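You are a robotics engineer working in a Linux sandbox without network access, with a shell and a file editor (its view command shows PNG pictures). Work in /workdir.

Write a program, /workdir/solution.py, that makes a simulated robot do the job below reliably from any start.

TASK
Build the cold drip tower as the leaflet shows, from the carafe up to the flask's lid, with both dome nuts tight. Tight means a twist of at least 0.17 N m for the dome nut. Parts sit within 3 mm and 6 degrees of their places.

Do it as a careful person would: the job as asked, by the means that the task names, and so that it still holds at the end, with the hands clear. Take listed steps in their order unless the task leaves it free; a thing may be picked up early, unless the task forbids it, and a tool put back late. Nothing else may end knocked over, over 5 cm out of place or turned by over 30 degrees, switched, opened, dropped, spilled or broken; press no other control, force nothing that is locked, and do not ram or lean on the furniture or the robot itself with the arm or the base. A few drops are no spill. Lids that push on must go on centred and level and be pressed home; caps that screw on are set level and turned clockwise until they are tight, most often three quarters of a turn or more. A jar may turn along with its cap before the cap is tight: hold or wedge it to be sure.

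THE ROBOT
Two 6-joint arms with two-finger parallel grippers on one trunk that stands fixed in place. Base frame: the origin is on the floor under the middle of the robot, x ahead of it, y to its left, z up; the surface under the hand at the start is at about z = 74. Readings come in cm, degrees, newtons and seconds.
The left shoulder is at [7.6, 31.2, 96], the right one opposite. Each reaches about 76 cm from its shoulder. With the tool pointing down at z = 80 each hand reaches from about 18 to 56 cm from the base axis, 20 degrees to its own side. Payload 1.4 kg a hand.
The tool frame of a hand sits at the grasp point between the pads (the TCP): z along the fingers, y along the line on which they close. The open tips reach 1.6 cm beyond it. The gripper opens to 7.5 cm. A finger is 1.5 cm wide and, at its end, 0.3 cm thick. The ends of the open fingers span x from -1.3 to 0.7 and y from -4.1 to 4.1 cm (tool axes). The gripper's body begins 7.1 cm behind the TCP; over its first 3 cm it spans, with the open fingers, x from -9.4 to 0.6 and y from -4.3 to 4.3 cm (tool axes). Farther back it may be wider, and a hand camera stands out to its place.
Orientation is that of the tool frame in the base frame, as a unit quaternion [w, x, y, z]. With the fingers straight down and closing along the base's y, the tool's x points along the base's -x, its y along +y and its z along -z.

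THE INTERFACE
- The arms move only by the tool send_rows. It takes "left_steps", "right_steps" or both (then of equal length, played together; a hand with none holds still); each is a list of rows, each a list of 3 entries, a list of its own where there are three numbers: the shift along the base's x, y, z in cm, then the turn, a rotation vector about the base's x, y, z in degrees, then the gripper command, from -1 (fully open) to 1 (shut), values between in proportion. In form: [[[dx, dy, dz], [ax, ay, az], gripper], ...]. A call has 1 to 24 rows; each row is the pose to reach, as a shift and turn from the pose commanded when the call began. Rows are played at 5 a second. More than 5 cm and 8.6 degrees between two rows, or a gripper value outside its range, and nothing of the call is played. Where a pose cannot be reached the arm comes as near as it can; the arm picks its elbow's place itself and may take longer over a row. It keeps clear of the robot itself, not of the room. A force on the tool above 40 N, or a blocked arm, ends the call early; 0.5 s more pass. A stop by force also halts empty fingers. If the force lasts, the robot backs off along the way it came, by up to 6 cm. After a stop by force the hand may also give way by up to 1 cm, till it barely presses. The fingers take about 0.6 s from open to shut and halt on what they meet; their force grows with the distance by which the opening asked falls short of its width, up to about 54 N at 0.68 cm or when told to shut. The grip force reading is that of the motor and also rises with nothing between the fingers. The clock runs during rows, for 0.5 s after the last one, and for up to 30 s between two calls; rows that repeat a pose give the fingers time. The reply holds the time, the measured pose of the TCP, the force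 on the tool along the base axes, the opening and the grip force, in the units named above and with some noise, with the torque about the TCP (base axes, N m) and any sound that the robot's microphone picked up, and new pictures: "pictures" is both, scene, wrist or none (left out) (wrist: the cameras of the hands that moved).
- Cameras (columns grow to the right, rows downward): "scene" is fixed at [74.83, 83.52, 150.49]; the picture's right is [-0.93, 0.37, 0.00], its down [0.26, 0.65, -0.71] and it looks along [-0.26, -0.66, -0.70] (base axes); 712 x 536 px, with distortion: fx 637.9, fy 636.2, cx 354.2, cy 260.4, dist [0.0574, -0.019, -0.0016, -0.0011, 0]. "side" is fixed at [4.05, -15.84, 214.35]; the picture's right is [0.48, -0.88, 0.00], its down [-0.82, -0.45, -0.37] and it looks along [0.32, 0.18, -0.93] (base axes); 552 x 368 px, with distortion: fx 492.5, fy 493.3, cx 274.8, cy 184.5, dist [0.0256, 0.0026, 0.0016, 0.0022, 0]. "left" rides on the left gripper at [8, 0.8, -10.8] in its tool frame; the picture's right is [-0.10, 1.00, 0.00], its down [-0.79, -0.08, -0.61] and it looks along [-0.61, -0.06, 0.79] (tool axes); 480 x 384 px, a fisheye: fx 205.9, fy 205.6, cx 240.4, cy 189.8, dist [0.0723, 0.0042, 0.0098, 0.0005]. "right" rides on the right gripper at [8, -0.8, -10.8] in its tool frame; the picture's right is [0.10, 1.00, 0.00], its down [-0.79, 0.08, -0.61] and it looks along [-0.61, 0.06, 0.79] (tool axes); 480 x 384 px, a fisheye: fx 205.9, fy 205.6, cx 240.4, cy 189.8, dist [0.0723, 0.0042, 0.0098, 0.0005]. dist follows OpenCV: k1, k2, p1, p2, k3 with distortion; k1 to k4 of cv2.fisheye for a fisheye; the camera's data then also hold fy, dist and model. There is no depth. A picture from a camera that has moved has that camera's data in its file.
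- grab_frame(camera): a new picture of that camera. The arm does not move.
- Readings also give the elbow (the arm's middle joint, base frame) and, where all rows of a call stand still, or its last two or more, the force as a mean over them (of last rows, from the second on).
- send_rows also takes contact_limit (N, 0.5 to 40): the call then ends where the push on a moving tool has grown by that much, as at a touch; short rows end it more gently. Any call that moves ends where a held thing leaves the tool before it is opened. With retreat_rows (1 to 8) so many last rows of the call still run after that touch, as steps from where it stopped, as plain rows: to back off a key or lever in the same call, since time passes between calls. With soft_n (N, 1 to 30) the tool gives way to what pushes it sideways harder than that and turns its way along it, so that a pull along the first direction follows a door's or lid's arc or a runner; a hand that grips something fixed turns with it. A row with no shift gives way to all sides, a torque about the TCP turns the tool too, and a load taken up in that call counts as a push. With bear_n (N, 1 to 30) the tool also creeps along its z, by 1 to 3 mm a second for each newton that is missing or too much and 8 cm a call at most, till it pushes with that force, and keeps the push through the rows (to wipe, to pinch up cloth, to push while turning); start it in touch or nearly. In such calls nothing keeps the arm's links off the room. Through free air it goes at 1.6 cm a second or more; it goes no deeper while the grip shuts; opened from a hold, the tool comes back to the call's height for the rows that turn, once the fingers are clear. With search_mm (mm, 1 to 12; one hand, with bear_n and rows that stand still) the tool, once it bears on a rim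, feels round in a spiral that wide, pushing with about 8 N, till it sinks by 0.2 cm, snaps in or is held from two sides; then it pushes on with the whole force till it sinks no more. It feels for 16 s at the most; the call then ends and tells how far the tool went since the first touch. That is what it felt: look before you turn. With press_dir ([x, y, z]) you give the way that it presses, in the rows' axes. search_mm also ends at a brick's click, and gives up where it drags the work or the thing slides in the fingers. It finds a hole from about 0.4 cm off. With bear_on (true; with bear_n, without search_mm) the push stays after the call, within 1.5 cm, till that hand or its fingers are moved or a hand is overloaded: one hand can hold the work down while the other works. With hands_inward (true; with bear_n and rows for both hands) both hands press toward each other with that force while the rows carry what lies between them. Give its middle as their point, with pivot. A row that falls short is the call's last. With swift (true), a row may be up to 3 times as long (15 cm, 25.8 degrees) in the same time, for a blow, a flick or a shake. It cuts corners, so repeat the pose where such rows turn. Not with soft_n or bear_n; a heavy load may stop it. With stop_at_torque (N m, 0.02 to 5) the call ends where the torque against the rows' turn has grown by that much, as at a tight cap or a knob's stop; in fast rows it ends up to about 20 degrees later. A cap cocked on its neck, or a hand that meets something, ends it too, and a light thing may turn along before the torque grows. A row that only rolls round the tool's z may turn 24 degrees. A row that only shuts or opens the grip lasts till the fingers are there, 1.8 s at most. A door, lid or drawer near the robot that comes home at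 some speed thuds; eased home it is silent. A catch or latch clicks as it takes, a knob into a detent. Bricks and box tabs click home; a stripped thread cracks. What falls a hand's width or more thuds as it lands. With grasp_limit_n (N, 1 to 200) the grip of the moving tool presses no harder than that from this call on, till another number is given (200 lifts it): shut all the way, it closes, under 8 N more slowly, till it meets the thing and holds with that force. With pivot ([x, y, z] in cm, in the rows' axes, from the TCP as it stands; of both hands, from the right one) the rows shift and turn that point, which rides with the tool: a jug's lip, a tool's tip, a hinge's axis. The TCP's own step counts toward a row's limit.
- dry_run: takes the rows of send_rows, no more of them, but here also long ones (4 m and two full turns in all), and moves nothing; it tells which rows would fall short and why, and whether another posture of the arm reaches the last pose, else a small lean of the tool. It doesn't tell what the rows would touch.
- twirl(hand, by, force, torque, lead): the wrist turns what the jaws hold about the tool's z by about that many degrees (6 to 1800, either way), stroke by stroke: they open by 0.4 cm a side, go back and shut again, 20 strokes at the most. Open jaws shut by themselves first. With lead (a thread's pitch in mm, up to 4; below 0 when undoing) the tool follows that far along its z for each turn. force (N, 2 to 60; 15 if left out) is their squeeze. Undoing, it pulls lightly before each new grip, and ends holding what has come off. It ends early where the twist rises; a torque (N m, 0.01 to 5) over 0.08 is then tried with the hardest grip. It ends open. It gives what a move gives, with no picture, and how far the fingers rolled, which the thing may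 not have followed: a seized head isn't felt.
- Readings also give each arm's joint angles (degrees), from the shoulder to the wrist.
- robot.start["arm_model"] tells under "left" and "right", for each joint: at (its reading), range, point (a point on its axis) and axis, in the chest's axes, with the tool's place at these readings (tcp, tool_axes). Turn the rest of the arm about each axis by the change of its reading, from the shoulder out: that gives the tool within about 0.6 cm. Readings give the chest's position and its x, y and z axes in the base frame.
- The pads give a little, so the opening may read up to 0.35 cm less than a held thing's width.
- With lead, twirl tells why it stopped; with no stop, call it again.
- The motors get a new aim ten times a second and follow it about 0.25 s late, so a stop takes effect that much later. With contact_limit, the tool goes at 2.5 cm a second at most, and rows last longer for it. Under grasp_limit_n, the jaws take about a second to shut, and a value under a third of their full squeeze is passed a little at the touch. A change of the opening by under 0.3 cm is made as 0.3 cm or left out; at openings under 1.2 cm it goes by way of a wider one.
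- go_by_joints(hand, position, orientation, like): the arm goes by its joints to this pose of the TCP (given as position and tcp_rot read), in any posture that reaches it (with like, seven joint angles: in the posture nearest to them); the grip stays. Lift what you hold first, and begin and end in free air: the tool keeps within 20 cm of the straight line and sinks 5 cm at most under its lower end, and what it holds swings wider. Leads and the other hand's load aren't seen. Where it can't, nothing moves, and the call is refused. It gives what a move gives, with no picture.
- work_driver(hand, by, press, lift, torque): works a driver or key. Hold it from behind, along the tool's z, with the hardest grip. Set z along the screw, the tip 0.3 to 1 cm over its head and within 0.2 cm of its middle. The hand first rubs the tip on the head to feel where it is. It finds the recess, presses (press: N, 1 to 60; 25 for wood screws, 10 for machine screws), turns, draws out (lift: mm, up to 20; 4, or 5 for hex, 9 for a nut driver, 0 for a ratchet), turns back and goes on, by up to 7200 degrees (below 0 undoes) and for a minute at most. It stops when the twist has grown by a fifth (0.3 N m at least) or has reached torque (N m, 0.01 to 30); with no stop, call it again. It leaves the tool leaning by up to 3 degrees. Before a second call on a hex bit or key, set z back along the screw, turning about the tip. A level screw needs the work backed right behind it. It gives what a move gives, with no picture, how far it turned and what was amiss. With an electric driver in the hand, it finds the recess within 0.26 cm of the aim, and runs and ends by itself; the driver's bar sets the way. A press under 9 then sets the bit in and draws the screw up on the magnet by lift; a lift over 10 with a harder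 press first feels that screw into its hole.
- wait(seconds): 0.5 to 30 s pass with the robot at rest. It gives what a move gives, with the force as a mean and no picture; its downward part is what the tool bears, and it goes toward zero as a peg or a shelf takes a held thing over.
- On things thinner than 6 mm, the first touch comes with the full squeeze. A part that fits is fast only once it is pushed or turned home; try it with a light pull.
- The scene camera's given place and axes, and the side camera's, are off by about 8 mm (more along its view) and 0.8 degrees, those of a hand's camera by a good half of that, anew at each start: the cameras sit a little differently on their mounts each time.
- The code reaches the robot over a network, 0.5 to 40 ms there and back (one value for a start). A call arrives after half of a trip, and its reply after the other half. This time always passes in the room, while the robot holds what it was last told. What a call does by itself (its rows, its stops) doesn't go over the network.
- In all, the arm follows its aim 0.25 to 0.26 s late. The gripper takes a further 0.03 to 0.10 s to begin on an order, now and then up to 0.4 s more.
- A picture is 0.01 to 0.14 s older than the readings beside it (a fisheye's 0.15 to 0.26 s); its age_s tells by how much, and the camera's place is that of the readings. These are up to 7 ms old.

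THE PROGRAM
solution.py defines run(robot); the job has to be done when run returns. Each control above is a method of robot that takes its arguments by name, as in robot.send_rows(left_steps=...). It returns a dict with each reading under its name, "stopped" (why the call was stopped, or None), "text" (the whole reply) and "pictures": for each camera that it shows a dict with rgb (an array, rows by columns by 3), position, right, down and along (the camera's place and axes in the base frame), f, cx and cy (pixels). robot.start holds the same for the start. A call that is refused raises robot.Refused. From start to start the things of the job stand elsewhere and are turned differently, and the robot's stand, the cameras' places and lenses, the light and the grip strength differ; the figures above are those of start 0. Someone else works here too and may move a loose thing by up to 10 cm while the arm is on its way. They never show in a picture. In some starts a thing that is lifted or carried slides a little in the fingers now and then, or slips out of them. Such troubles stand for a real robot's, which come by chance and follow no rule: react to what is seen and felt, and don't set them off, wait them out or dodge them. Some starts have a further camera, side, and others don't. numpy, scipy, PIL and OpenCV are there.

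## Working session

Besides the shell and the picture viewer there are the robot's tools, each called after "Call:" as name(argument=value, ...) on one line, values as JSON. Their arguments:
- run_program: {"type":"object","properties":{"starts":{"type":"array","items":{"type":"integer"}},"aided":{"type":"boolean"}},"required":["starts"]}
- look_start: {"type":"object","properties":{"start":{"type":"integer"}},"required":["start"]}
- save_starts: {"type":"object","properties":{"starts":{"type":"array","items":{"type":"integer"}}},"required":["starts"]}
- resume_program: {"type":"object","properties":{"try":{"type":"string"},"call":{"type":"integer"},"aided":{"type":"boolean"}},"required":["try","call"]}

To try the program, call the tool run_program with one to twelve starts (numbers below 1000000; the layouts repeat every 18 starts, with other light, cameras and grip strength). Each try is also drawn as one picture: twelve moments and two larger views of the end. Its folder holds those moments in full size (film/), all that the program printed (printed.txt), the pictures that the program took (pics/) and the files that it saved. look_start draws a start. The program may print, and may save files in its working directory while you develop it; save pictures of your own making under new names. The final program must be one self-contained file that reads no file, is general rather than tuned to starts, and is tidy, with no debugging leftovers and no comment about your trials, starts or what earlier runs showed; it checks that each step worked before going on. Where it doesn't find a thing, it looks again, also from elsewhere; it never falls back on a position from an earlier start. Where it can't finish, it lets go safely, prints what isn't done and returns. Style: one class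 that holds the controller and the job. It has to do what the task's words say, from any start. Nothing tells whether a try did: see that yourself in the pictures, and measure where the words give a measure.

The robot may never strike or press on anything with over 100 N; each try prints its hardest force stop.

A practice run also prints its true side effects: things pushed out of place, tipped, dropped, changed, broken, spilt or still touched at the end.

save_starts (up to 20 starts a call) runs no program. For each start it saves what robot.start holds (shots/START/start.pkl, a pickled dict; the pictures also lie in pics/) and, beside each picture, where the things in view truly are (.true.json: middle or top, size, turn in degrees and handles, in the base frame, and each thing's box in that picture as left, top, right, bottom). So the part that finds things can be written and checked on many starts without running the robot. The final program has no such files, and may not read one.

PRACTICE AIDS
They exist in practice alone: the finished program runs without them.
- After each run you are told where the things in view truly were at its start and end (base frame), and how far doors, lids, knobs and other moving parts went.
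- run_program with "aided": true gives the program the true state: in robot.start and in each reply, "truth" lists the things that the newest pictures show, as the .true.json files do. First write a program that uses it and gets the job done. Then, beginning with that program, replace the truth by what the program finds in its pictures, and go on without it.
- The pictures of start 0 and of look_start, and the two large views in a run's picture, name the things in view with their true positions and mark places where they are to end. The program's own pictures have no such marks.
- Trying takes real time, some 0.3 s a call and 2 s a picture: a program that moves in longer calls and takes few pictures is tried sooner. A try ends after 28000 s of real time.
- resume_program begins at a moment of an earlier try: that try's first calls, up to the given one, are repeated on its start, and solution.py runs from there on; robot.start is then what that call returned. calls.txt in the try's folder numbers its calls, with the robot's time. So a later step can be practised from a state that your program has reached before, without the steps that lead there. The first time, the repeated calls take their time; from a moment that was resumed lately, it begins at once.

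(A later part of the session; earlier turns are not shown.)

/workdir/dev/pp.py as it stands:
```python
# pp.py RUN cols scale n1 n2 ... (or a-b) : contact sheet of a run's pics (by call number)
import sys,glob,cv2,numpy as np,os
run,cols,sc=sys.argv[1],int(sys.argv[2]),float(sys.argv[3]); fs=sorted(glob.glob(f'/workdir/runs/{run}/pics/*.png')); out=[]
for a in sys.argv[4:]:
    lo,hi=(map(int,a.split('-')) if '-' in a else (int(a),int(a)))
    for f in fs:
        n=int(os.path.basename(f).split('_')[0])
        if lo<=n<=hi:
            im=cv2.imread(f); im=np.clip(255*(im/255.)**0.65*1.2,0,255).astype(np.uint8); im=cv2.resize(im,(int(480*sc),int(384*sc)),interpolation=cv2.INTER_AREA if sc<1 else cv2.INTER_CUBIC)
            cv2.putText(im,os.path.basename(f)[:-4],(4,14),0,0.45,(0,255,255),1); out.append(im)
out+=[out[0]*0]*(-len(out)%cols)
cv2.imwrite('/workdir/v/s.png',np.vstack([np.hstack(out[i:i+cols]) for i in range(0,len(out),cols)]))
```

View /workdir/v/s.png

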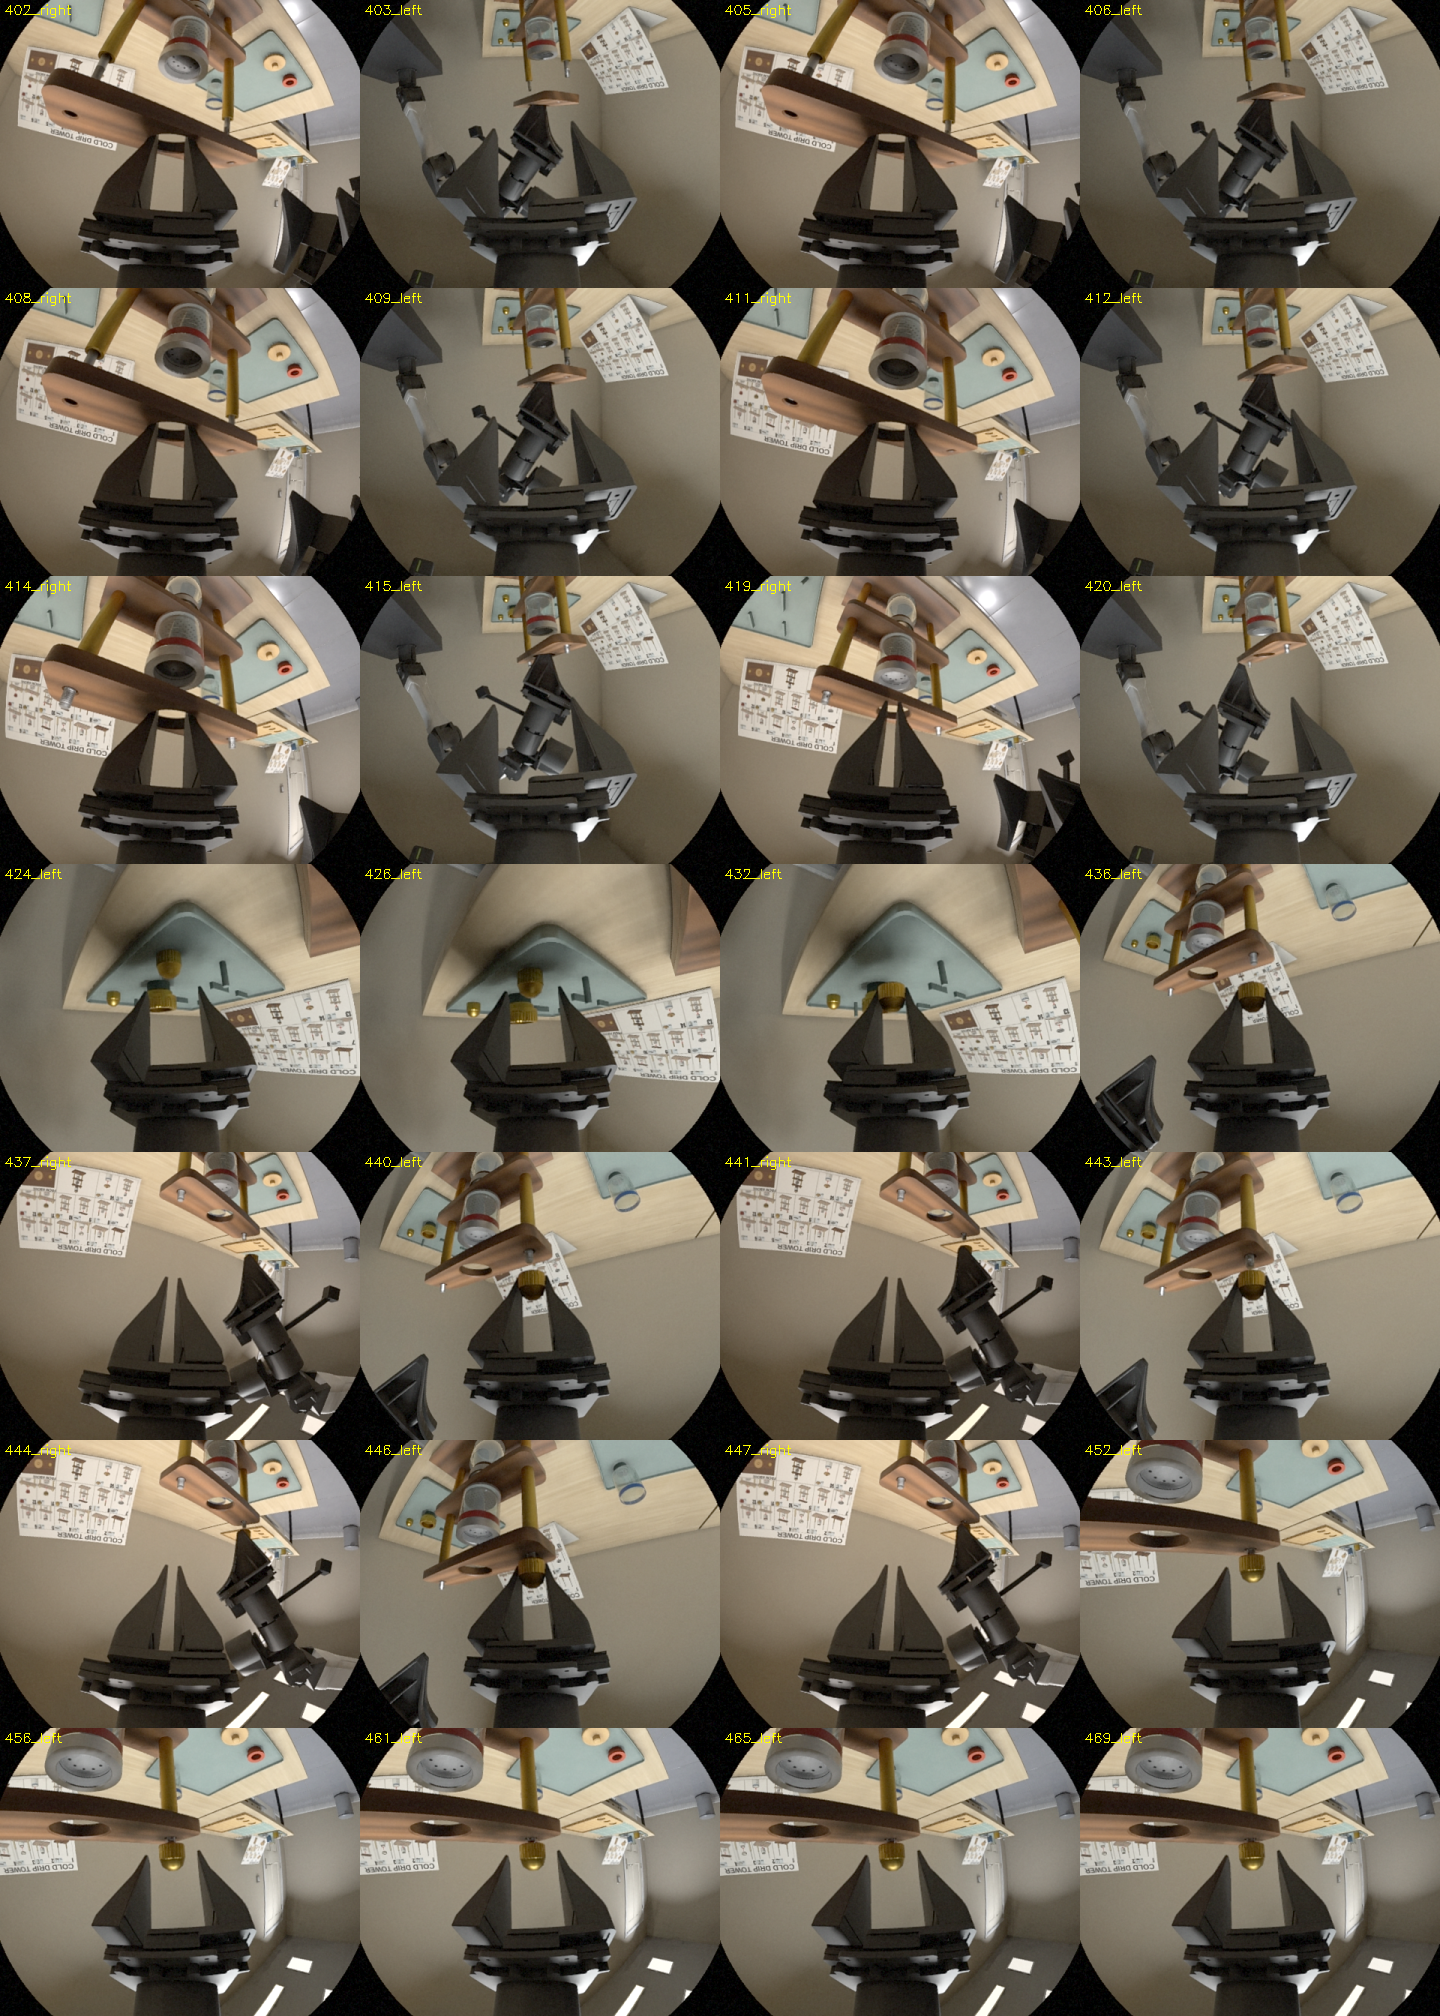

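```bash
cd /workdir; python3 dev/pp.py 060_start1011 5 0.6 470-560
```

```text
(no output)
```

View /workdir/v/s.png

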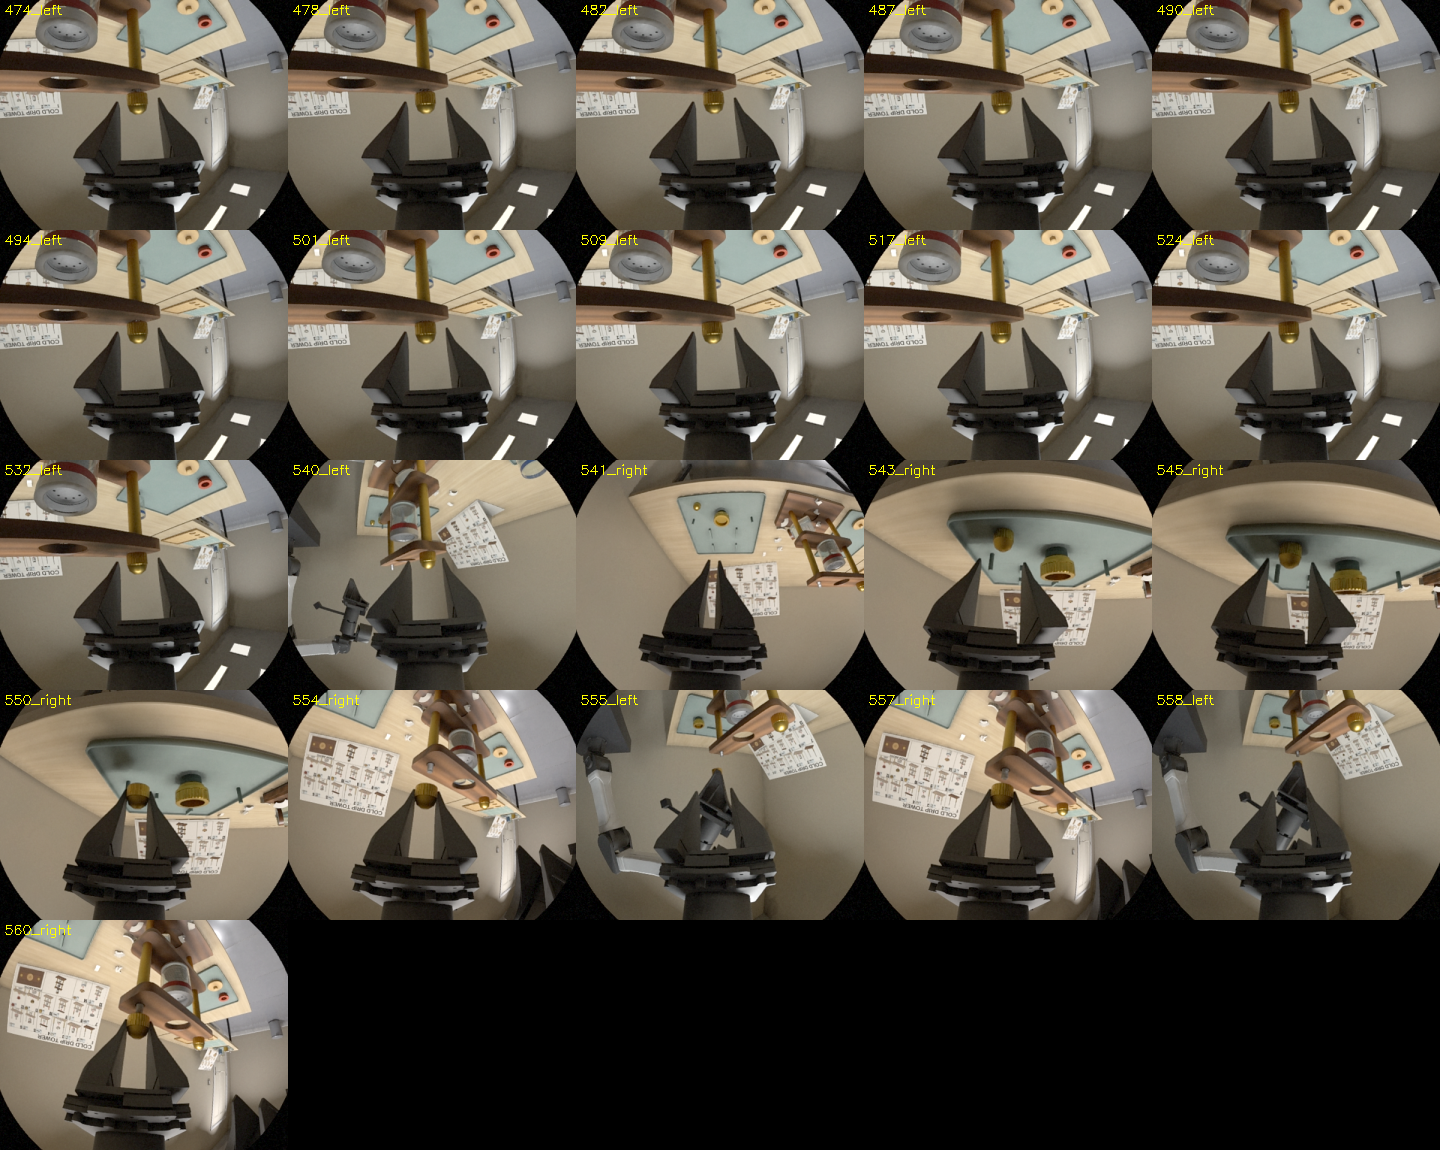

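```bash
cd /workdir; python3 dev/pp.py 060_start1011 2 1.4 494 501 540 541; cat lg.sh; cat dev/debug.py; ls -d runs/*start79
```

```text
#!/bin/bash
# lg.sh run [from-pattern] : short log
f=$(ls -d /workdir/runs/${1}*/ | head -1)log.txt
[ -d /workdir/runs/$1 ] && f=/workdir/runs/$1/log.txt
grep -v -e "${X:- look }" -e '^  File' -e '^    ' -e 'joints allow' -e 'head pan' -e 'stops so far' -e 'REPLY stopped' $f | sed -n "/${2:-.}/,\$p" | sed 's/  */ /g; s/\[ /[/g' | cut -c1-${W:-190}
# dev wrapper: logs, saves frames and states; uses truth where a detector is missing
import sys,os,pickle,time,traceback,json
sys.path.insert(0,'/workdir/dev')
from job import *
import dv,world
np.set_printoptions(precision=2,suppress=True,linewidth=200)
class Counting:
    def __init__(s,robot,n=0): s.r=robot; s.n=n; s.start=robot.start; s.Refused=robot.Refused; s.last=None
    def __getattr__(s,k):
        def f(**kw):
            s.n+=1; s.last=getattr(s.r,k)(**kw); return s.last
        return f
KNOWN={'time','arm_model','stopped','text','pictures','truth','chest position','chest axes'}
class Dev(TowerBuilder):
    nframe=0; truth=None; lift=1.0; spare=1.0
    def say(s,*a): print(f'[{s.robot.n} {s.reply["time"]:.0f}s]',*a,file=open('log.txt','a'))
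    def view(s,side):
        v=super().view(side); r=s.robot.last; s.truth=r.get('truth'); s.lastpic=r['pictures'][side]; s.lastview=v; return v
    def dump(s,tag):
        v=s.lastview; pic=dict(s.lastpic)
        rec=dict(cam=v.side,tag=tag,pic=pic,truth=s.truth,read={k:x for k,x in s.reply.items() if k not in('pictures','text','truth')},eye=s.tool(v.side)@s.mount[v.side],mount=s.mount[v.side],cast=s.cast[v.side],
                 things=[(t.name,t.T.copy(),t.holder) for t in s.things+s.trays],tools={h:s.tool(h) for h in SIDES},call=s.robot.n)
        pickle.dump(rec,open(f'f{s.nframe:03d}.pkl','wb')); s.nframe+=1
    def true_of(s,t):
        c=[x for x in s.truth or [] if dv.NAMES.get(x['name'])==t.name]
        m=apply(t.T,[0,0,t.shape.height/2])
        return min(c,key=lambda x:norm(m-x['centre'])) if c else None
    def off(s,t):
        x=s.true_of(t)
        if x is None: return ''
        return f'err{apply(t.T,[0,0,t.shape.height/2])-x["centre"]} lean {lean_of(t.T):.1f}/{x["tilt"]}'
    def sight(s,view,thing,window=None,**k):
        G=TowerBuilder.sight.__globals__
        keep=G['fit_thing']; out=[]
        G['fit_thing']=lambda *a:(out.append(keep(*a)),out[-1])[1]
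        try: r=super().sight(view,thing,window,**k)
        finally: G['fit_thing']=keep
        s.shares.append(f'{thing.name[:4]}{"*"*bool(thing.holder)}:'+('-' if not out or out[0] is None else f'{out[0].share:.2f}/{out[0].tint:.1f}/{out[0].count:.0f}')+{True:'',False:'!',None:'?'}[r])
        return r
    shares=[]
    def look(s,side,*things,**k):
        s.shares=[]; r=super().look(side,*things,**k)
        s.say(f'  f{s.nframe} look',side[0],' '.join(s.shares),s.off(things[-1]) if things else ''); s.dump('look'); r.dumped=1; s.moved(); return r
    def moved(s):
        known=vars(s).setdefault('seen_at',[])
        for x in s.truth or []:
            n=dv.NAMES.get(x['name']); c=[t for t in s.things if t.name==n]
            if c and not any(t.holder for t in c) and min(norm(apply(t.T,[0,0,t.shape.height/2])-x['centre']) for t in c)>2 and (n,x['centre']) not in known:
                known.append((n,x['centre'])); s.say('TRUTH elsewhere',n,x['centre'],'tilt',x['tilt'],'yaw',x['yaw'])
    def check_seat(s,side,thing,step):
        s.step=step
        try: return super().check_seat(side,thing,step)
        finally: s.say('  check',s.shares[-1],s.off(thing)); s.dump('check'); s.report(side,thing,step.support)
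    def inspect(s,side,thing,*support):
        try: super().inspect(side,thing,*support)
        finally: support and s.report(side,thing,*support)
    def report(s,side,thing,support):
        a,b=s.true_of(thing),s.true_of(support)
        s.say('   miss',s.misfit(thing,place_of(s.step)),'true',None if not(a and b) else (np.array(a['centre'])-[0,0,a['size'][2]/2]-np.array(b['centre'])+[0,0,b['size'][2]/2]-s.step.support.T[:3,:3]@s.step.offset),a and a['tilt'],'F',s.reply[side+'_contact_force'],'lag',twist_between(s.reading(side),s.command[side])[:3],'gap',s.gap(side))
    def seat(s,side,thing,step): s.say('seat',thing.name); return super().seat(side,thing,step)
    def stand(s,thing,step): s.say('STAND',thing.name,step.support.T[:3,3],step.leans[1]); return super().stand(thing,step)
    def pick(s,plan):
        thing=plan.thing; T=thing.T@plan.grasp; s.say('pick',thing.name,plan.side,'az %.0f tilt %.0f worst %.1f'%(azimuth_of(T),180-lean_of(T),plan.worst),thing.T[:3,3]); super().pick(plan)
        s.say(' gap',s.gap(plan.side),'grip moved',twist_between(inverse(plan.grasp),thing.grip))
    def swing_round(s,side,nut,step,tilt,az,push,**o):
        super().swing_round(side,nut,step,tilt,az,push,**o)
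        if not push: return
        r=s.reply; x=s.true_of(nut)
        s.say('     stroke az %.0f'%azimuth_of(s.tool(side)),'tq',r[side+'_torque'],'F',r[side+'_contact_force'],'gap',s.gap(side),'grip',r[side+'_gripper_force'],'h %.2f'%s.height(nut,step),x and (x['centre'][2],x['yaw']))
    def slide(s,base,site,holds):
        s.say('slide to',site[:3,3],'%.0f'%heading(site[:3,0]))
        try: super().slide(base,site,holds)
        finally: s.note_carry(holds)
    def noted(s,f,*a):
        try: return f(*a)
        except (RuntimeError,s.robot.Refused) as t: s.note(t); raise
    def recover(s): s.noted(super().recover)
    def persist(s,task,*a): return super().persist(lambda *a:s.noted(task,*a),*a)
    def note_carry(s,holds):
        if s.aided: s.truth=s.robot.grab_frame(camera='scene').get('truth')
        x=s.true_of(s.tower[0]); s.say(' carry',s.tower[0].T[:3,3],'%.0f'%heading(s.tower[0].T[:3,0]),x and (x['centre'],x['yaw'],x['tilt'],x['foot_top_z'][0]),*[(twist_between(s.tool(h),rod_pose(h,s.tower[0].T,holds[h])),s.reply[h+'_contact_force']) for h in SIDES])
    def note(s,trouble):
        s.say('TROUBLE',repr(trouble),' < '.join(f'{f.name}:{f.lineno}' for f in traceback.extract_tb(trouble.__traceback__)[::-1]))
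        s.ntrouble=getattr(s,'ntrouble',0)+1; s.save(f't{s.ntrouble}')
        s.patience-=1
        if s.patience<0: raise KeyError('out of patience')
    patience=12
    def press(s,side,T,force,lead): s.say('  press',force,'tilt %.0f'%(180-lean_of(T)),s.gap(side)); super().press(side,T,force,lead)
    def screw(s,*a):
        if s.skip_nuts: s.say('screw skipped'); a[2].offset[2]+=.65; return
        super().screw(*a); s.say('tight')
    skip_nuts=False
    def rake(s): s.say('RAKE'); r=super().rake(); s.say('raked',r); return r
    def put_down(s,t): s.say('PUT DOWN',t.name); super().put_down(t)
    def relocate(s,view,L):
        a=s.tool(view.side); super().relocate(view,L); d=twist_between(a,s.tool(view.side))
        if d.any() and norm(d)>1e-6: s.say('  RELOCATE',view.side,d)
    def wiggle(s,*a): s.say('   wiggle',a[-2:]); super().wiggle(*a)
    def let_go(s,side,thing): s.say('let go'); super().let_go(side,thing)
    def find_again(s,thing): s.say('FIND AGAIN',thing.name,thing.T[:3,3]); super().find_again(thing)
    def lose(s,side,thing): s.say('LOST',thing.name,thing.T[:3,3],'gap',s.gap(side)); super().lose(side,thing)
    def find_tower(s): s.say('FIND TOWER'); super().find_tower(); s.say(s.off(s.tower[0]))
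    def take(s,reply):
        super().take(reply)
        for k,v in reply.items():
            if k not in KNOWN and not k.startswith(('left_','right_','stops so','stopped in','head pan')) and 'joints allow' not in k: s.say('REPLY',k,v)
    def play(s,paths,**o):
        c=super().play(paths,**o)
        if c: s.say('CUT',c)
        return c
    def save(s,tag=None):
        st={k:v for k,v in vars(s).items() if k not in('robot','reply','lastview','lastpic')}; st['old_reply']={k:x for k,x in s.reply.items() if k not in('pictures','truth')}
        pickle.dump((s.robot.n,st),open(f'state_{tag or len(s.tower)-1}.pkl','wb')); s.say('== saved',tag or len(s.tower)-1)
    def add_part(s,step): s.step=step; super().add_part(step); s.save()
    def move_base(s): r=super().move_base(); s.say('base moved',r,s.tower[0].T[:3,3]); s.save(); return r
    def survey(s):
        if not s.tower: super().survey(); s.save('survey')
    def pass_over(s,t,m):
        s.say('PASS',t.name,t.holder,m.place[:3,3],'lean %.0f'%lean_of(m.place)); g=inverse(m.grasp); super().pass_over(t,m); s.say(' passed gap',s.gap(t.holder),'grip moved',twist_between(g,t.grip))
    def find(s,view,names,*a,**k):
        n=len(s.P); s.shares=[]; super().find(view,names,*a,**k)
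        s.say(f'  f{s.nframe} find',view.side[0],names,' '.join(s.shares),' | '.join(f'{t.name} '+(s.off(t) if t.name!='tray' else f'{t.T[:2,3]} {heading(t.T[:3,0]):.0f}') for t in s.things+s.trays if t.slot.start>=n))
        if getattr(view,'dumped',0)==0: s.dump('find'); view.dumped=1
def run(robot,resume=None,action=None):
    R=Counting(robot); b=Dev(R)
    if resume:
        R.n,st=pickle.load(open(resume,'rb')); vars(b).update(st)
        upgrade(b)
        for t in b.things+b.trays:
            t.shape=SHAPES[t.name]; t.doubted=getattr(t,'doubted',False); t.share=getattr(t,'share',0)
            if hasattr(t,'how'): t.how.depth=getattr(t.how,'depth',None); t.how=HANDLING[t.name] if t.how.tilts[:5]==HANDLING[t.name].tilts[:5] else SHELF_END if t.how.along<0 else t.how
    t=time.time(); b.aided='truth' in robot.start
    try: (action or Dev.build)(b)
    except Exception as e: traceback.print_exc(file=open('log.txt','a')); print(repr(e),'at part',len(b.tower)); b.save('end')
    if b.aided:
        T=robot.grab_frame(camera='scene').get('truth'); json.dump(T,open('final.json','w'))
    print('parts',len(b.tower)-1,'wall',round(time.time()-t),'cpu',round(time.process_time()))
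def offline(path):
    n,st=pickle.load(open(path,'rb')); b=Dev.__new__(Dev); vars(b).update(st); b.reply=st.get('old_reply'); b.robot=Record(n=n)
    for t in b.things+b.trays: t.shape=SHAPES[t.name]
    upgrade(b); return b
def upgrade(b):
    if not hasattr(b,'touched'): b.touched=set()
    for t in b.things:
        if not hasattr(t,'passes'): t.passes=0
    if not hasattr(b,'holders'):
        b.holders=[(n,T) for n,T in getattr(b,'vacated',[]) if n in HOLDERS]+[(t.name,t.T) for t in b.things if t.name in HOLDERS and not t.holder and t.T[2,3]<75]; b.refuted=[]; b.ridges=ridges_of(b.trays,b.holders)
runs/055_start79
runs/056_start79
runs/057_start79
```

View /workdir/v/s.png

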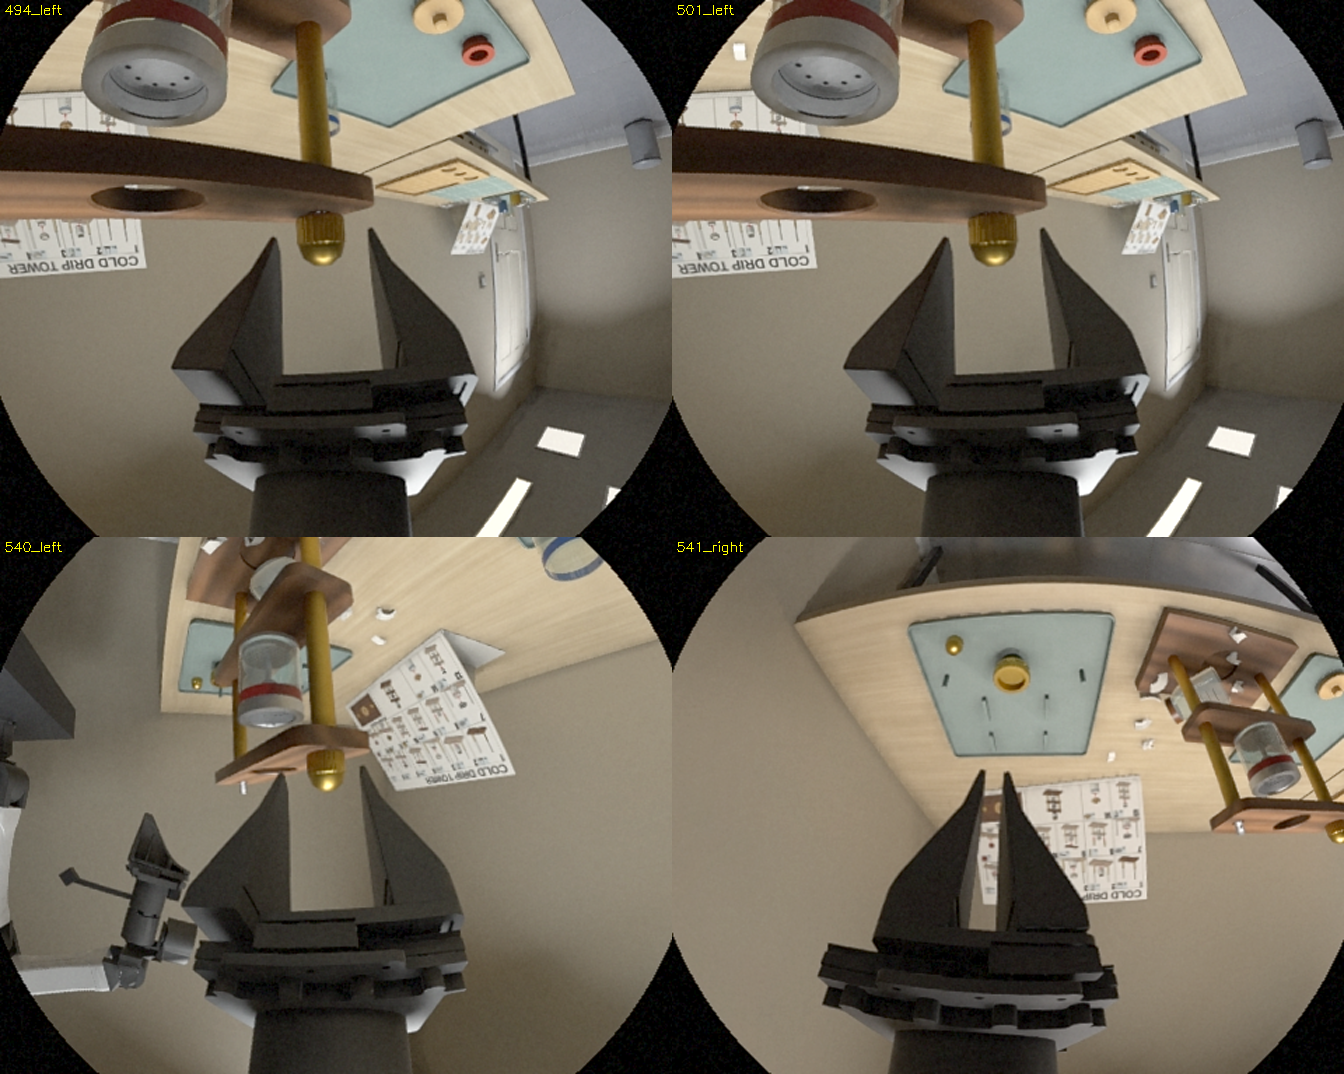

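```bash
cd /workdir; grep -n "TRUTH\|== saved\|TROUBLE\|REPLY\|CUT" runs/055_start79/log.txt | cut -c1-200 | head -40; cat runs/056_start79/solution.py | tail -12; cat runs/056_start79/printed.txt | cut -c1-200 | tail -20;  cat runs/057_start79/solution.py | tail -12; cat runs/057_start79/printed.txt | cut -c1-200 | tail -20
```

```text
16:[12 24s] == saved survey
26:[34 76s] == saved 0
32:[37 80s] == saved 0
62:[75 133s] == saved 1
92:[113 184s] == saved 2
128:[154 237s] == saved 3
158:[193 286s] == saved 4
191:[231 327s] == saved 5
209:[259 368s] TRUTH elsewhere collar [-845.1, 244.7, -5998.9] tilt 0 yaw -75.0
216:[264 372s] == saved 6
259:[312 425s] == saved 7
269:[330 452s] TROUBLE RuntimeError('the spacer has turned in the fingers') check_grip:769 < line_up:799 < seat:787 < add_part:939 < persist:1035
270:[330 452s] == saved t1
320:[391 524s] == saved 8
355:[435 580s] == saved 9
433:[550 754s] == saved 10
436:[553 764s] TRUTH elsewhere nut [50.5, -19.3, 75.6] tilt 0 yaw 88.0
437:[553 764s] TROUBLE RuntimeError('the nut is not where it was') close_on:576 < pick:599 < fetch:702 < add_part:937 < persist:1035
438:[553 764s] == saved t2
464:[572 808s] TROUBLE RuntimeError('the nut is not where it was') close_on:576 < pick:599 < fetch:702 < add_part:937 < persist:1035
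465:[572 808s] == saved t3
470:[577 818s] TROUBLE RuntimeError('the nut is not where it was') close_on:576 < pick:599 < fetch:702 < add_part:937 < persist:1035
471:[577 818s] == saved t4
563:[727 1046s] == saved 11
590:[759 1083s] == saved 12
649:[836 1183s] == saved 13
680:[873 1232s] == saved 14
705:[907 1275s] == saved 15
def run(robot):
    last=None
    for k in range(14):
        r=robot.wait(seconds=0.5) if k else robot.start
        t=robot.grab_frame(camera='scene')['truth']
        row=[(x['name'][-6:],x['centre'],x['yaw'],x['tilt']) for x in t if any(w in x['name'] for w in ('collar','carafe','dish'))]
        if row!=last: print(r['time'],row,[k for k in r if not k.startswith(('left_','right_','chest','arm_','head','stop','time','text','pict','truth'))])
        last=row
367.5 [('carafe', [45.5, 2.6, 79.9], -81.0, 0), ('collar', [45.6, 2.6, 84.4], -75.0, 0), ('r dish', [45.8, 2.6, 94.9], -111.0, 0)] ["left joints allow a turn about the tool's z of"]
368.6 [('carafe', [45.5, 2.6, 79.9], -105.0, 0), ('collar', [-845.1, 244.7, -5998.9], -75.0, 0), ('r dish', [45.8, 2.6, 94.9], -111.0, 1)] ['heard']
def run(robot):
    last=None
    for k in range(20):
        r=robot.wait(seconds=0.5) if k else robot.start
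        t=robot.grab_frame(camera='scene')['truth']
        row=[(x['name'][-6:],x['centre'],x['yaw'],x['tilt']) for x in t if any(w in x['name'] for w in ('collar','carafe','dish'))]
        if row!=last: print(r['time'],row,[(k,r[k]) for k in r if not k.startswith(('left_','right_','chest','arm_','head','stop','time','text','pict','truth'))])
        last=row
366.0 [('carafe', [45.5, 2.6, 79.9], -81.0, 0), ('collar', [45.6, 2.6, 84.4], -75.0, 0), ('r dish', [45.6, 2.7, 95.9], -111.0, 0)] [('taken', '')]
```

```bash
cd /workdir; tail -42 runs/060_start1010/calls.txt | awk '{printf "%s:%s%s ", $1,$2,($4=="grab_frame"?"g":"")}'; ls runs/060_start1010/pics/*.png | tail -16 | xargs -n1 basename | tr '\n' ' '; N=$(ls runs/060_start1010/pics/*.png | tail -12 | head -1 | xargs basename | cut -c1-3); python3 dev/pp.py 060_start1010 4 0.72 $N-999
```

```text
300:446.4g 301:447.1g 302:448.6 303:448.6g 304:449.2g 305:450.3 306:450.3g 307:450.4g 308:451.8 309:451.8g 310:452.4g 311:454.9 312:454.9g 313:455.6g 314:457.9 315:457.9g 316:458.6g 317:460.9 318:461.0g 319:461.7g 320:463.6 321:463.7g 322:464.0g 323:465.3 324:465.4g 325:466.2g 326:470.4 327:470.4g 328:471.3g 329:475.5 330:475.5g 331:476.5g 332:487.0 333:500.8 334:514.7 335:528.0 336:541.4 337:553.8 338:564.7 339:571.8 340:577.2 341:578.7 343_right.png 344_left.png 346_right.png 347_left.png 349_right.png 350_left.png 352_right.png 353_left.png 355_right.png 356_left.png 358_right.png 359_left.png 362_right.png 363_left.png 365_right.png 366_left.png 
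```

View /workdir/v/s.png

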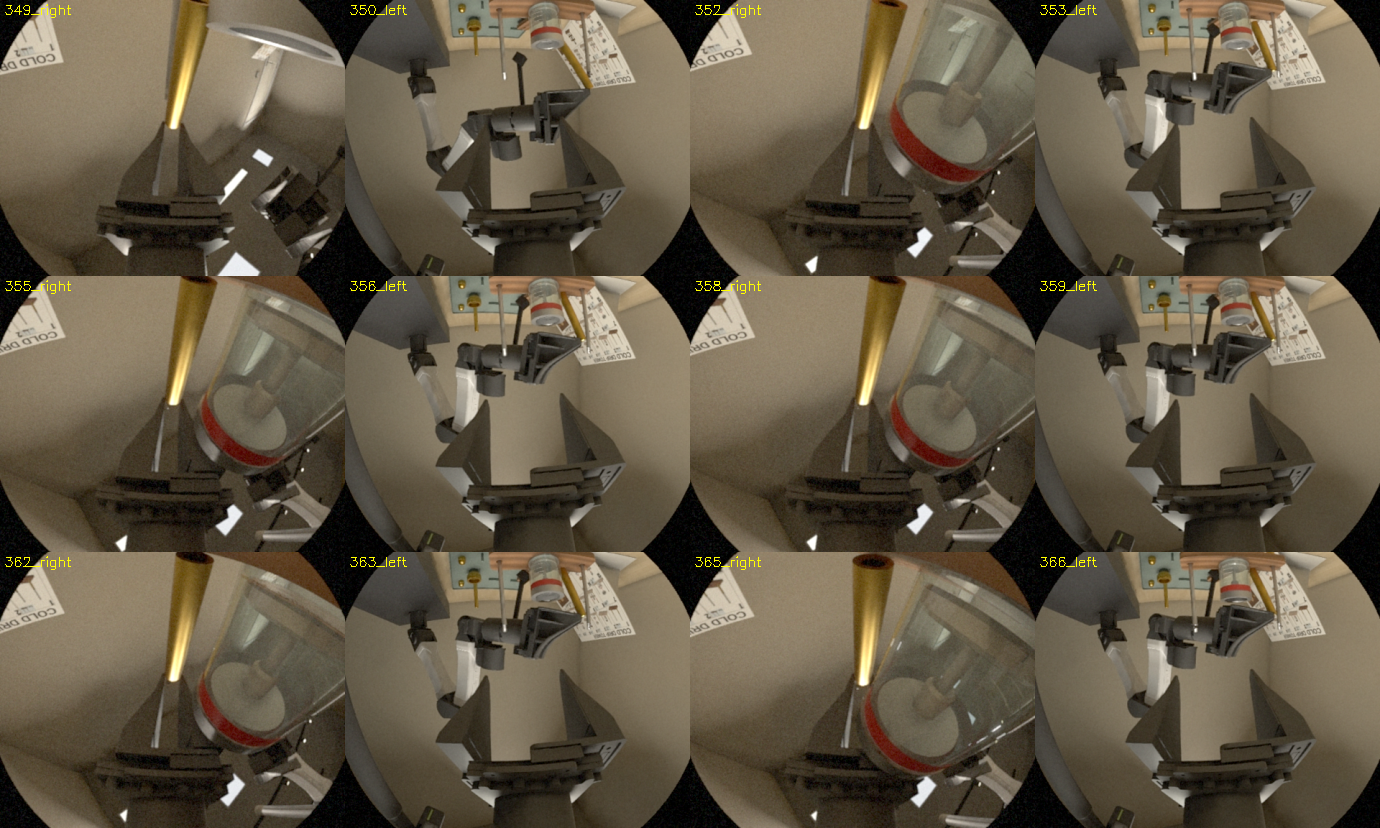

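```bash
cd /workdir; awk '$1>=270 && $1<=305' runs/060_start1010/calls.txt | awk '{printf "%s:%s%s ", $1,$2,($4=="grab_frame"?"g":"")}'; python3 dev/pp.py 060_start1010 4 0.72 312-347
```

```text
270:404.3g 271:405.5 272:406.4 273:408.3 274:408.4g 275:408.7g 276:414.1 277:414.1g 278:415.3 279:416.8 280:416.9g 281:418.2 282:419.2 283:420.1 284:422.4 285:423.4 286:425.6 287:425.7g 288:431.0 289:436.1 290:440.4 291:440.4g 292:441.1g 293:442.4 294:442.4g 295:442.6g 296:443.7 297:443.7g 298:444.4g 299:446.4 300:446.4g 301:447.1g 302:448.6 303:448.6g 304:449.2g 305:450.3 
```

View /workdir/v/s.png

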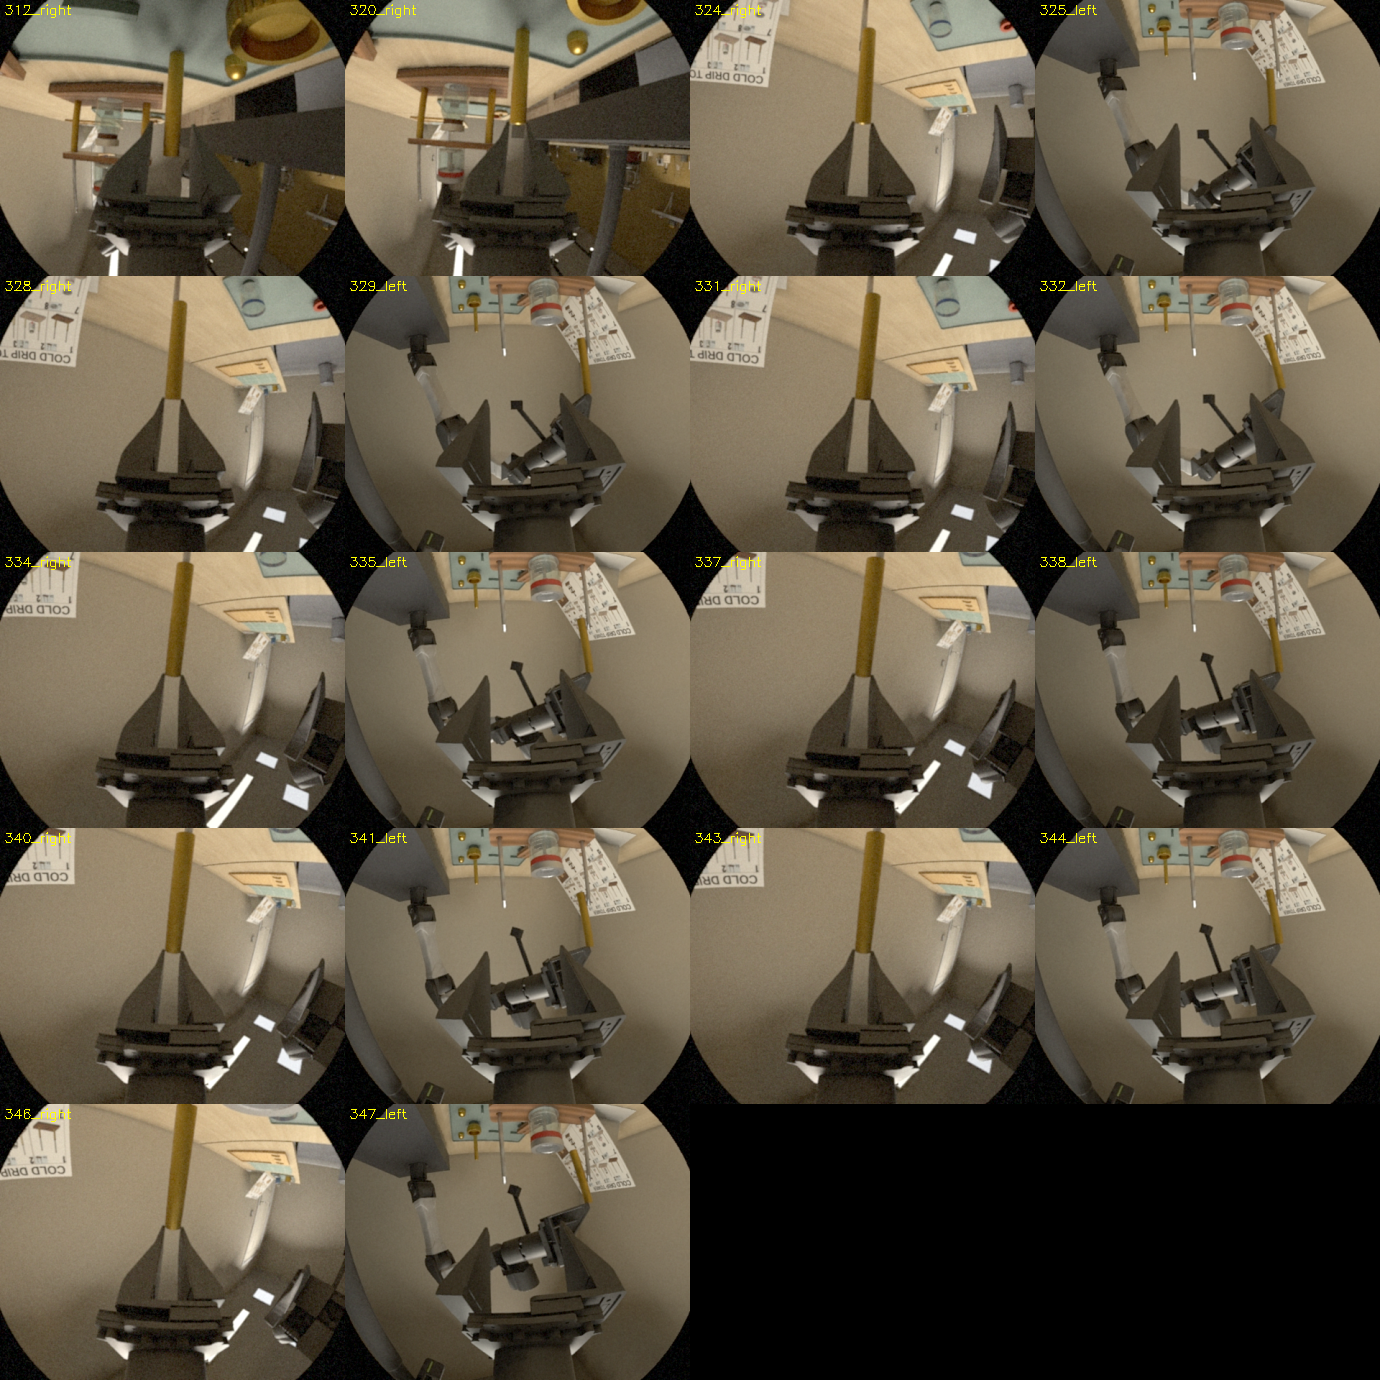

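```bash
cd /workdir; grep -n "spacer" dev/shapes.py; grep -n "^def " dev/vision.py | tr '\n' ' '; sed -n '/^def make_view/,/^def /p;/^def seen_outline/,/^def fit_mount/p' dev/vision.py | head -210
```

```text
113:    spacer=shape(lathe('brass', (0.79, 0), (0.79, 10.5))))
116:HOLDERS = dict(spacer=cone(0.4, 0, 0.4, 3.0, None), valve=cone(1.7, 0, 1.7, 1.45, None), flask=cone(1.7, 0, 1.7, 1.75, None))
119:TUMBLES = dict(carafe=(90,), beaker=(90,), flask=(90, 180), spacer=(90,), collar=(42, 90, 180), dish=(180,), filter=(112,),
9:def camera_pose(picture): 14:def make_view(picture, eye, cast): 23:def pixels(view, points): 31:def sample(image, uv): 36:def in_picture(view, uv, border=3): 43:def table_chroma(view): 50:def crosses(solid, eye, ends): 73:def hidden(eye, points, things, glass=False): 90:def solid_edges(solid, eye, step): 130:def outline_of(view, thing, spacing=3.0): 150:def joined(outlines): 154:def carried(T, outline): 158:def project(view, T, outline): 168:def veiled(view, thing, points): 173:def seen_outline(view, thing, others, spacing=3.0): 183:def twist_rate(edges, origin): 188:def likeness(tone, colours): 195:def edge_score(view, inside, outside, colours): 202:def search(view, edges, rate, count=1500): 223:def find_edges(view, edges, reach): 243:def fit(view, start, covariance, outline_at): 280:def fit_thing(view, thing, covariance, others, squash=np.eye(4)): 288:def fit_mount(view, mount, gap): 295:def covered(view, things): 309:def scan(view, name, rests, cells, step, mask): def make_view(picture, eye, cast):
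    """A hand camera's picture with its log brightness and chroma; eye is the camera's pose."""
    rgb = picture['rgb'].astype(np.float32)
    log = np.log(cv2.GaussianBlur(rgb, (0, 0), 0.7) + 6)
    tone = np.dstack([np.log(rgb.mean(2) + 12), log[..., 0] - log[..., 1] - cast[0], log[..., 2] - log[..., 1] - cast[1]])
    return Record(rgb=rgb, tone=tone.astype(np.float32), eye=eye, f=np.array([picture['f'], picture['fy']]),
                  c=np.array([picture['cx'], picture['cy']]), k=np.asarray(picture['dist'], float))


def pixels(view, points):
def seen_outline(view, thing, others, spacing=3.0):
    outline = outline_of(view, thing, spacing)
    points = apply(thing.T, outline[0])
    keep = in_picture(view, pixels(view, points))
    keep[keep] = ~hidden(view.eye[:3, 3], points[keep], [thing, *others])
    outline[4][hidden(view.eye[:3, 3], points, others, glass=True)] *= 0.2
    outline[4][veiled(view, thing, points) & (outline[4] > 0.5)] = 0.1
    return [column[keep] for column in outline]


def twist_rate(edges, origin):
    """How the edges move in the picture per unit of twist about the origin."""
    return np.concatenate([edges.rate, np.radians(np.cross((edges.points - origin)[:, None, :], edges.rate))], -1)


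def likeness(tone, colours):
    """How well tones fit materials."""
    miss = ((tone[..., 1:] - colours[..., :2]) / colours[..., 2:4]) ** 2
    light = np.maximum(np.maximum(colours[..., 4] - tone[..., 0], tone[..., 0] - colours[..., 5]), 0) / 0.3
    return 1 / (1 + (0.25 * (miss[..., 0] + miss[..., 1]) + light * light) ** 2)


def edge_score(view, inside, outside, colours):
    inner, outer = sample(view.tone, inside), sample(view.tone, outside)
    step = (inner - outer) ** 2
    contrast = step[..., 0] + 5 * (step[..., 1] + step[..., 2])
    return contrast / (contrast + 0.04) * (0.15 + 0.85 * likeness(inner, colours)) * (1 - 0.4 * likeness(outer, colours))


def search(view, edges, rate, count=1500):
    """The mix of the rate's columns, each about one at the most, that lays the edges best on the picture."""
    pick = np.linspace(0, len(edges.uv) - 1, min(len(edges.uv), 140)).astype(int)
    uv, normal, colours, weights, rate = (a[pick].astype(np.float32) for a in (edges.uv, edges.normal, edges.colours, edges.weights, rate))
    width = float(np.sqrt((rate ** 2).sum((1, 2)).mean()))
    random = np.random.default_rng(0)
    best = np.zeros((1, 6), np.float32)
    for scale, keep in ((1.15, 30), (0.4, 12), (0.16, 5), (0.06, 1)):
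        trials = np.repeat(best, count // len(best), 0)
        trials = np.vstack([best, trials + scale * random.standard_normal(trials.shape)]).astype(np.float32)
        moved = uv + (trials @ rate.reshape(-1, 6).T).reshape(len(trials), -1, 2)
        reach = normal * float(np.clip(0.25 * width * scale, 1.3, 3.5))
        score = edge_score(view, moved - reach, moved + reach, colours)
        score = (score * in_picture(view, moved)) @ weights / weights.sum() - 0.003 * (trials ** 2).sum(1)
        best = trials[np.argsort(-score)[:keep]]
        count = max(count // 2, 200)
        if width * scale < 1.5:
            break
    return best[0]


def find_edges(view, edges, reach):
    """How far along its normal the picture shows each edge, and how clearly."""
    steps = np.arange(-reach - 1, reach + 1.01, 0.5)
    line = edges.uv[:, None] + steps[:, None] * edges.normal[:, None]
    side = edges.normal[:, None, ::-1] * [0.8, -0.8]
    profile = (sample(view.rgb, line - side) + sample(view.rgb, line) + sample(view.rgb, line + side)) / 3
    slope = profile[:, 2:] - profile[:, :-2]
    grey = slope.mean(2, keepdims=True)
    slope = np.sqrt(grey[..., 0] ** 2 + 4 * ((slope - grey) ** 2).mean(2))
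    strength = slope / (0.5 * profile[:, 1:-1].mean(2) + 25)
    middle = steps[2:-2]
    peak = (slope[:, 1:-1] >= slope[:, :-2]) & (slope[:, 1:-1] > slope[:, 2:])
    fits = 0.3 + 0.7 * likeness(sample(view.tone, line[:, 2:-2] - 1.5 * edges.normal[:, None]), edges.colours[:, None])
    clear = strength[:, 1:-1] ** 2 / (strength[:, 1:-1] ** 2 + 0.01) * fits * peak
    index = np.argmax(clear * np.exp(-0.5 * (middle / (0.8 * reach)) ** 2), 1)
    rows = np.arange(len(index))
    a, b, c = (slope[rows, index + i] for i in range(3))
    return middle[index] + 0.25 * np.clip((a - c) / np.minimum(a - 2 * b + c, -1e-6), -1, 1), clear[rows, index]


def fit(view, start, covariance, outline_at):
    """Lays an outline on the picture, beginning at a pose whose twist has this covariance.

    Gives the pose, the share of the edges that were found, and the picture's evidence on the twist in information form;
    None where too little of the outline is in view."""
    outline = outline_at(start)
    if outline[4].sum() < 10:
        return None
    covariance = covariance + 1e-8 * np.eye(6)
    root = np.linalg.cholesky(covariance)
    edges = project(view, start, outline)
    twist = root @ search(view, edges, twist_rate(edges, start[:3, 3]) @ root)
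    prior = np.zeros((7, 7))
    prior[:6, :6], prior[6, 6] = np.linalg.inv(covariance), EDGE_BIAS ** -2
    estimate = np.append(twist, 0.0)
    for reach, renew in ((3, True), (2.5, False), (2, True), (1.5, False)):
        T = twisted(start, estimate[:6])
        outline = outline_at(T) if renew else outline
        if outline[4].sum() < 10:
            return None
        edges = project(view, T, outline)
        offset, clear = find_edges(view, edges, reach)
        rows = np.c_[np.einsum('ni,nij->nj', edges.normal, twist_rate(edges, T[:3, 3])), np.ones(len(offset))]
        offset = offset + rows[:, :6] @ estimate[:6]
        for width in (reach, reach / 2, max(reach / 3, 0.7)):
            weight = clear * np.sqrt(edges.weights) / (1 + ((offset - rows @ estimate) / width) ** 2) ** 2
            weight *= min(1.0, EDGES_THAT_COUNT / (weight.sum() + 1e-9)) / EDGE_NOISE ** 2
            information, evidence = (rows.T * weight) @ rows, (rows.T * weight) @ offset
            estimate = np.linalg.solve(information + prior, evidence)
    found = (np.abs(offset - rows @ estimate) < 0.8) * np.minimum(clear / 0.4, 1)
    link = information[:6, 6] / (information[6, 6] + prior[6, 6])
    tint = likeness(sample(view.tone, np.stack([edges.uv - depth * edges.normal for depth in (1.5, 3.5)])), edges.colours).max(0)
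    return Record(T=twisted(start, estimate[:6]), count=edges.weights.sum(), share=np.average(found, weights=edges.weights),
                  tint=np.average(tint, weights=edges.weights), extent=norm(edges.uv.std(0)),
                  information=information[:6, :6] - np.outer(link, information[6, :6]), evidence=evidence[:6] - link * evidence[6])


def fit_thing(view, thing, covariance, others, squash=np.eye(4)):
    def outline_at(T):
        points, *rest = seen_outline(view, Record(T=T @ squash, shape=thing.shape), others)
        return [apply(squash, points), *rest]

    return fit(view, thing.T, covariance, outline_at)


def fit_mount(view, mount, gap):
```

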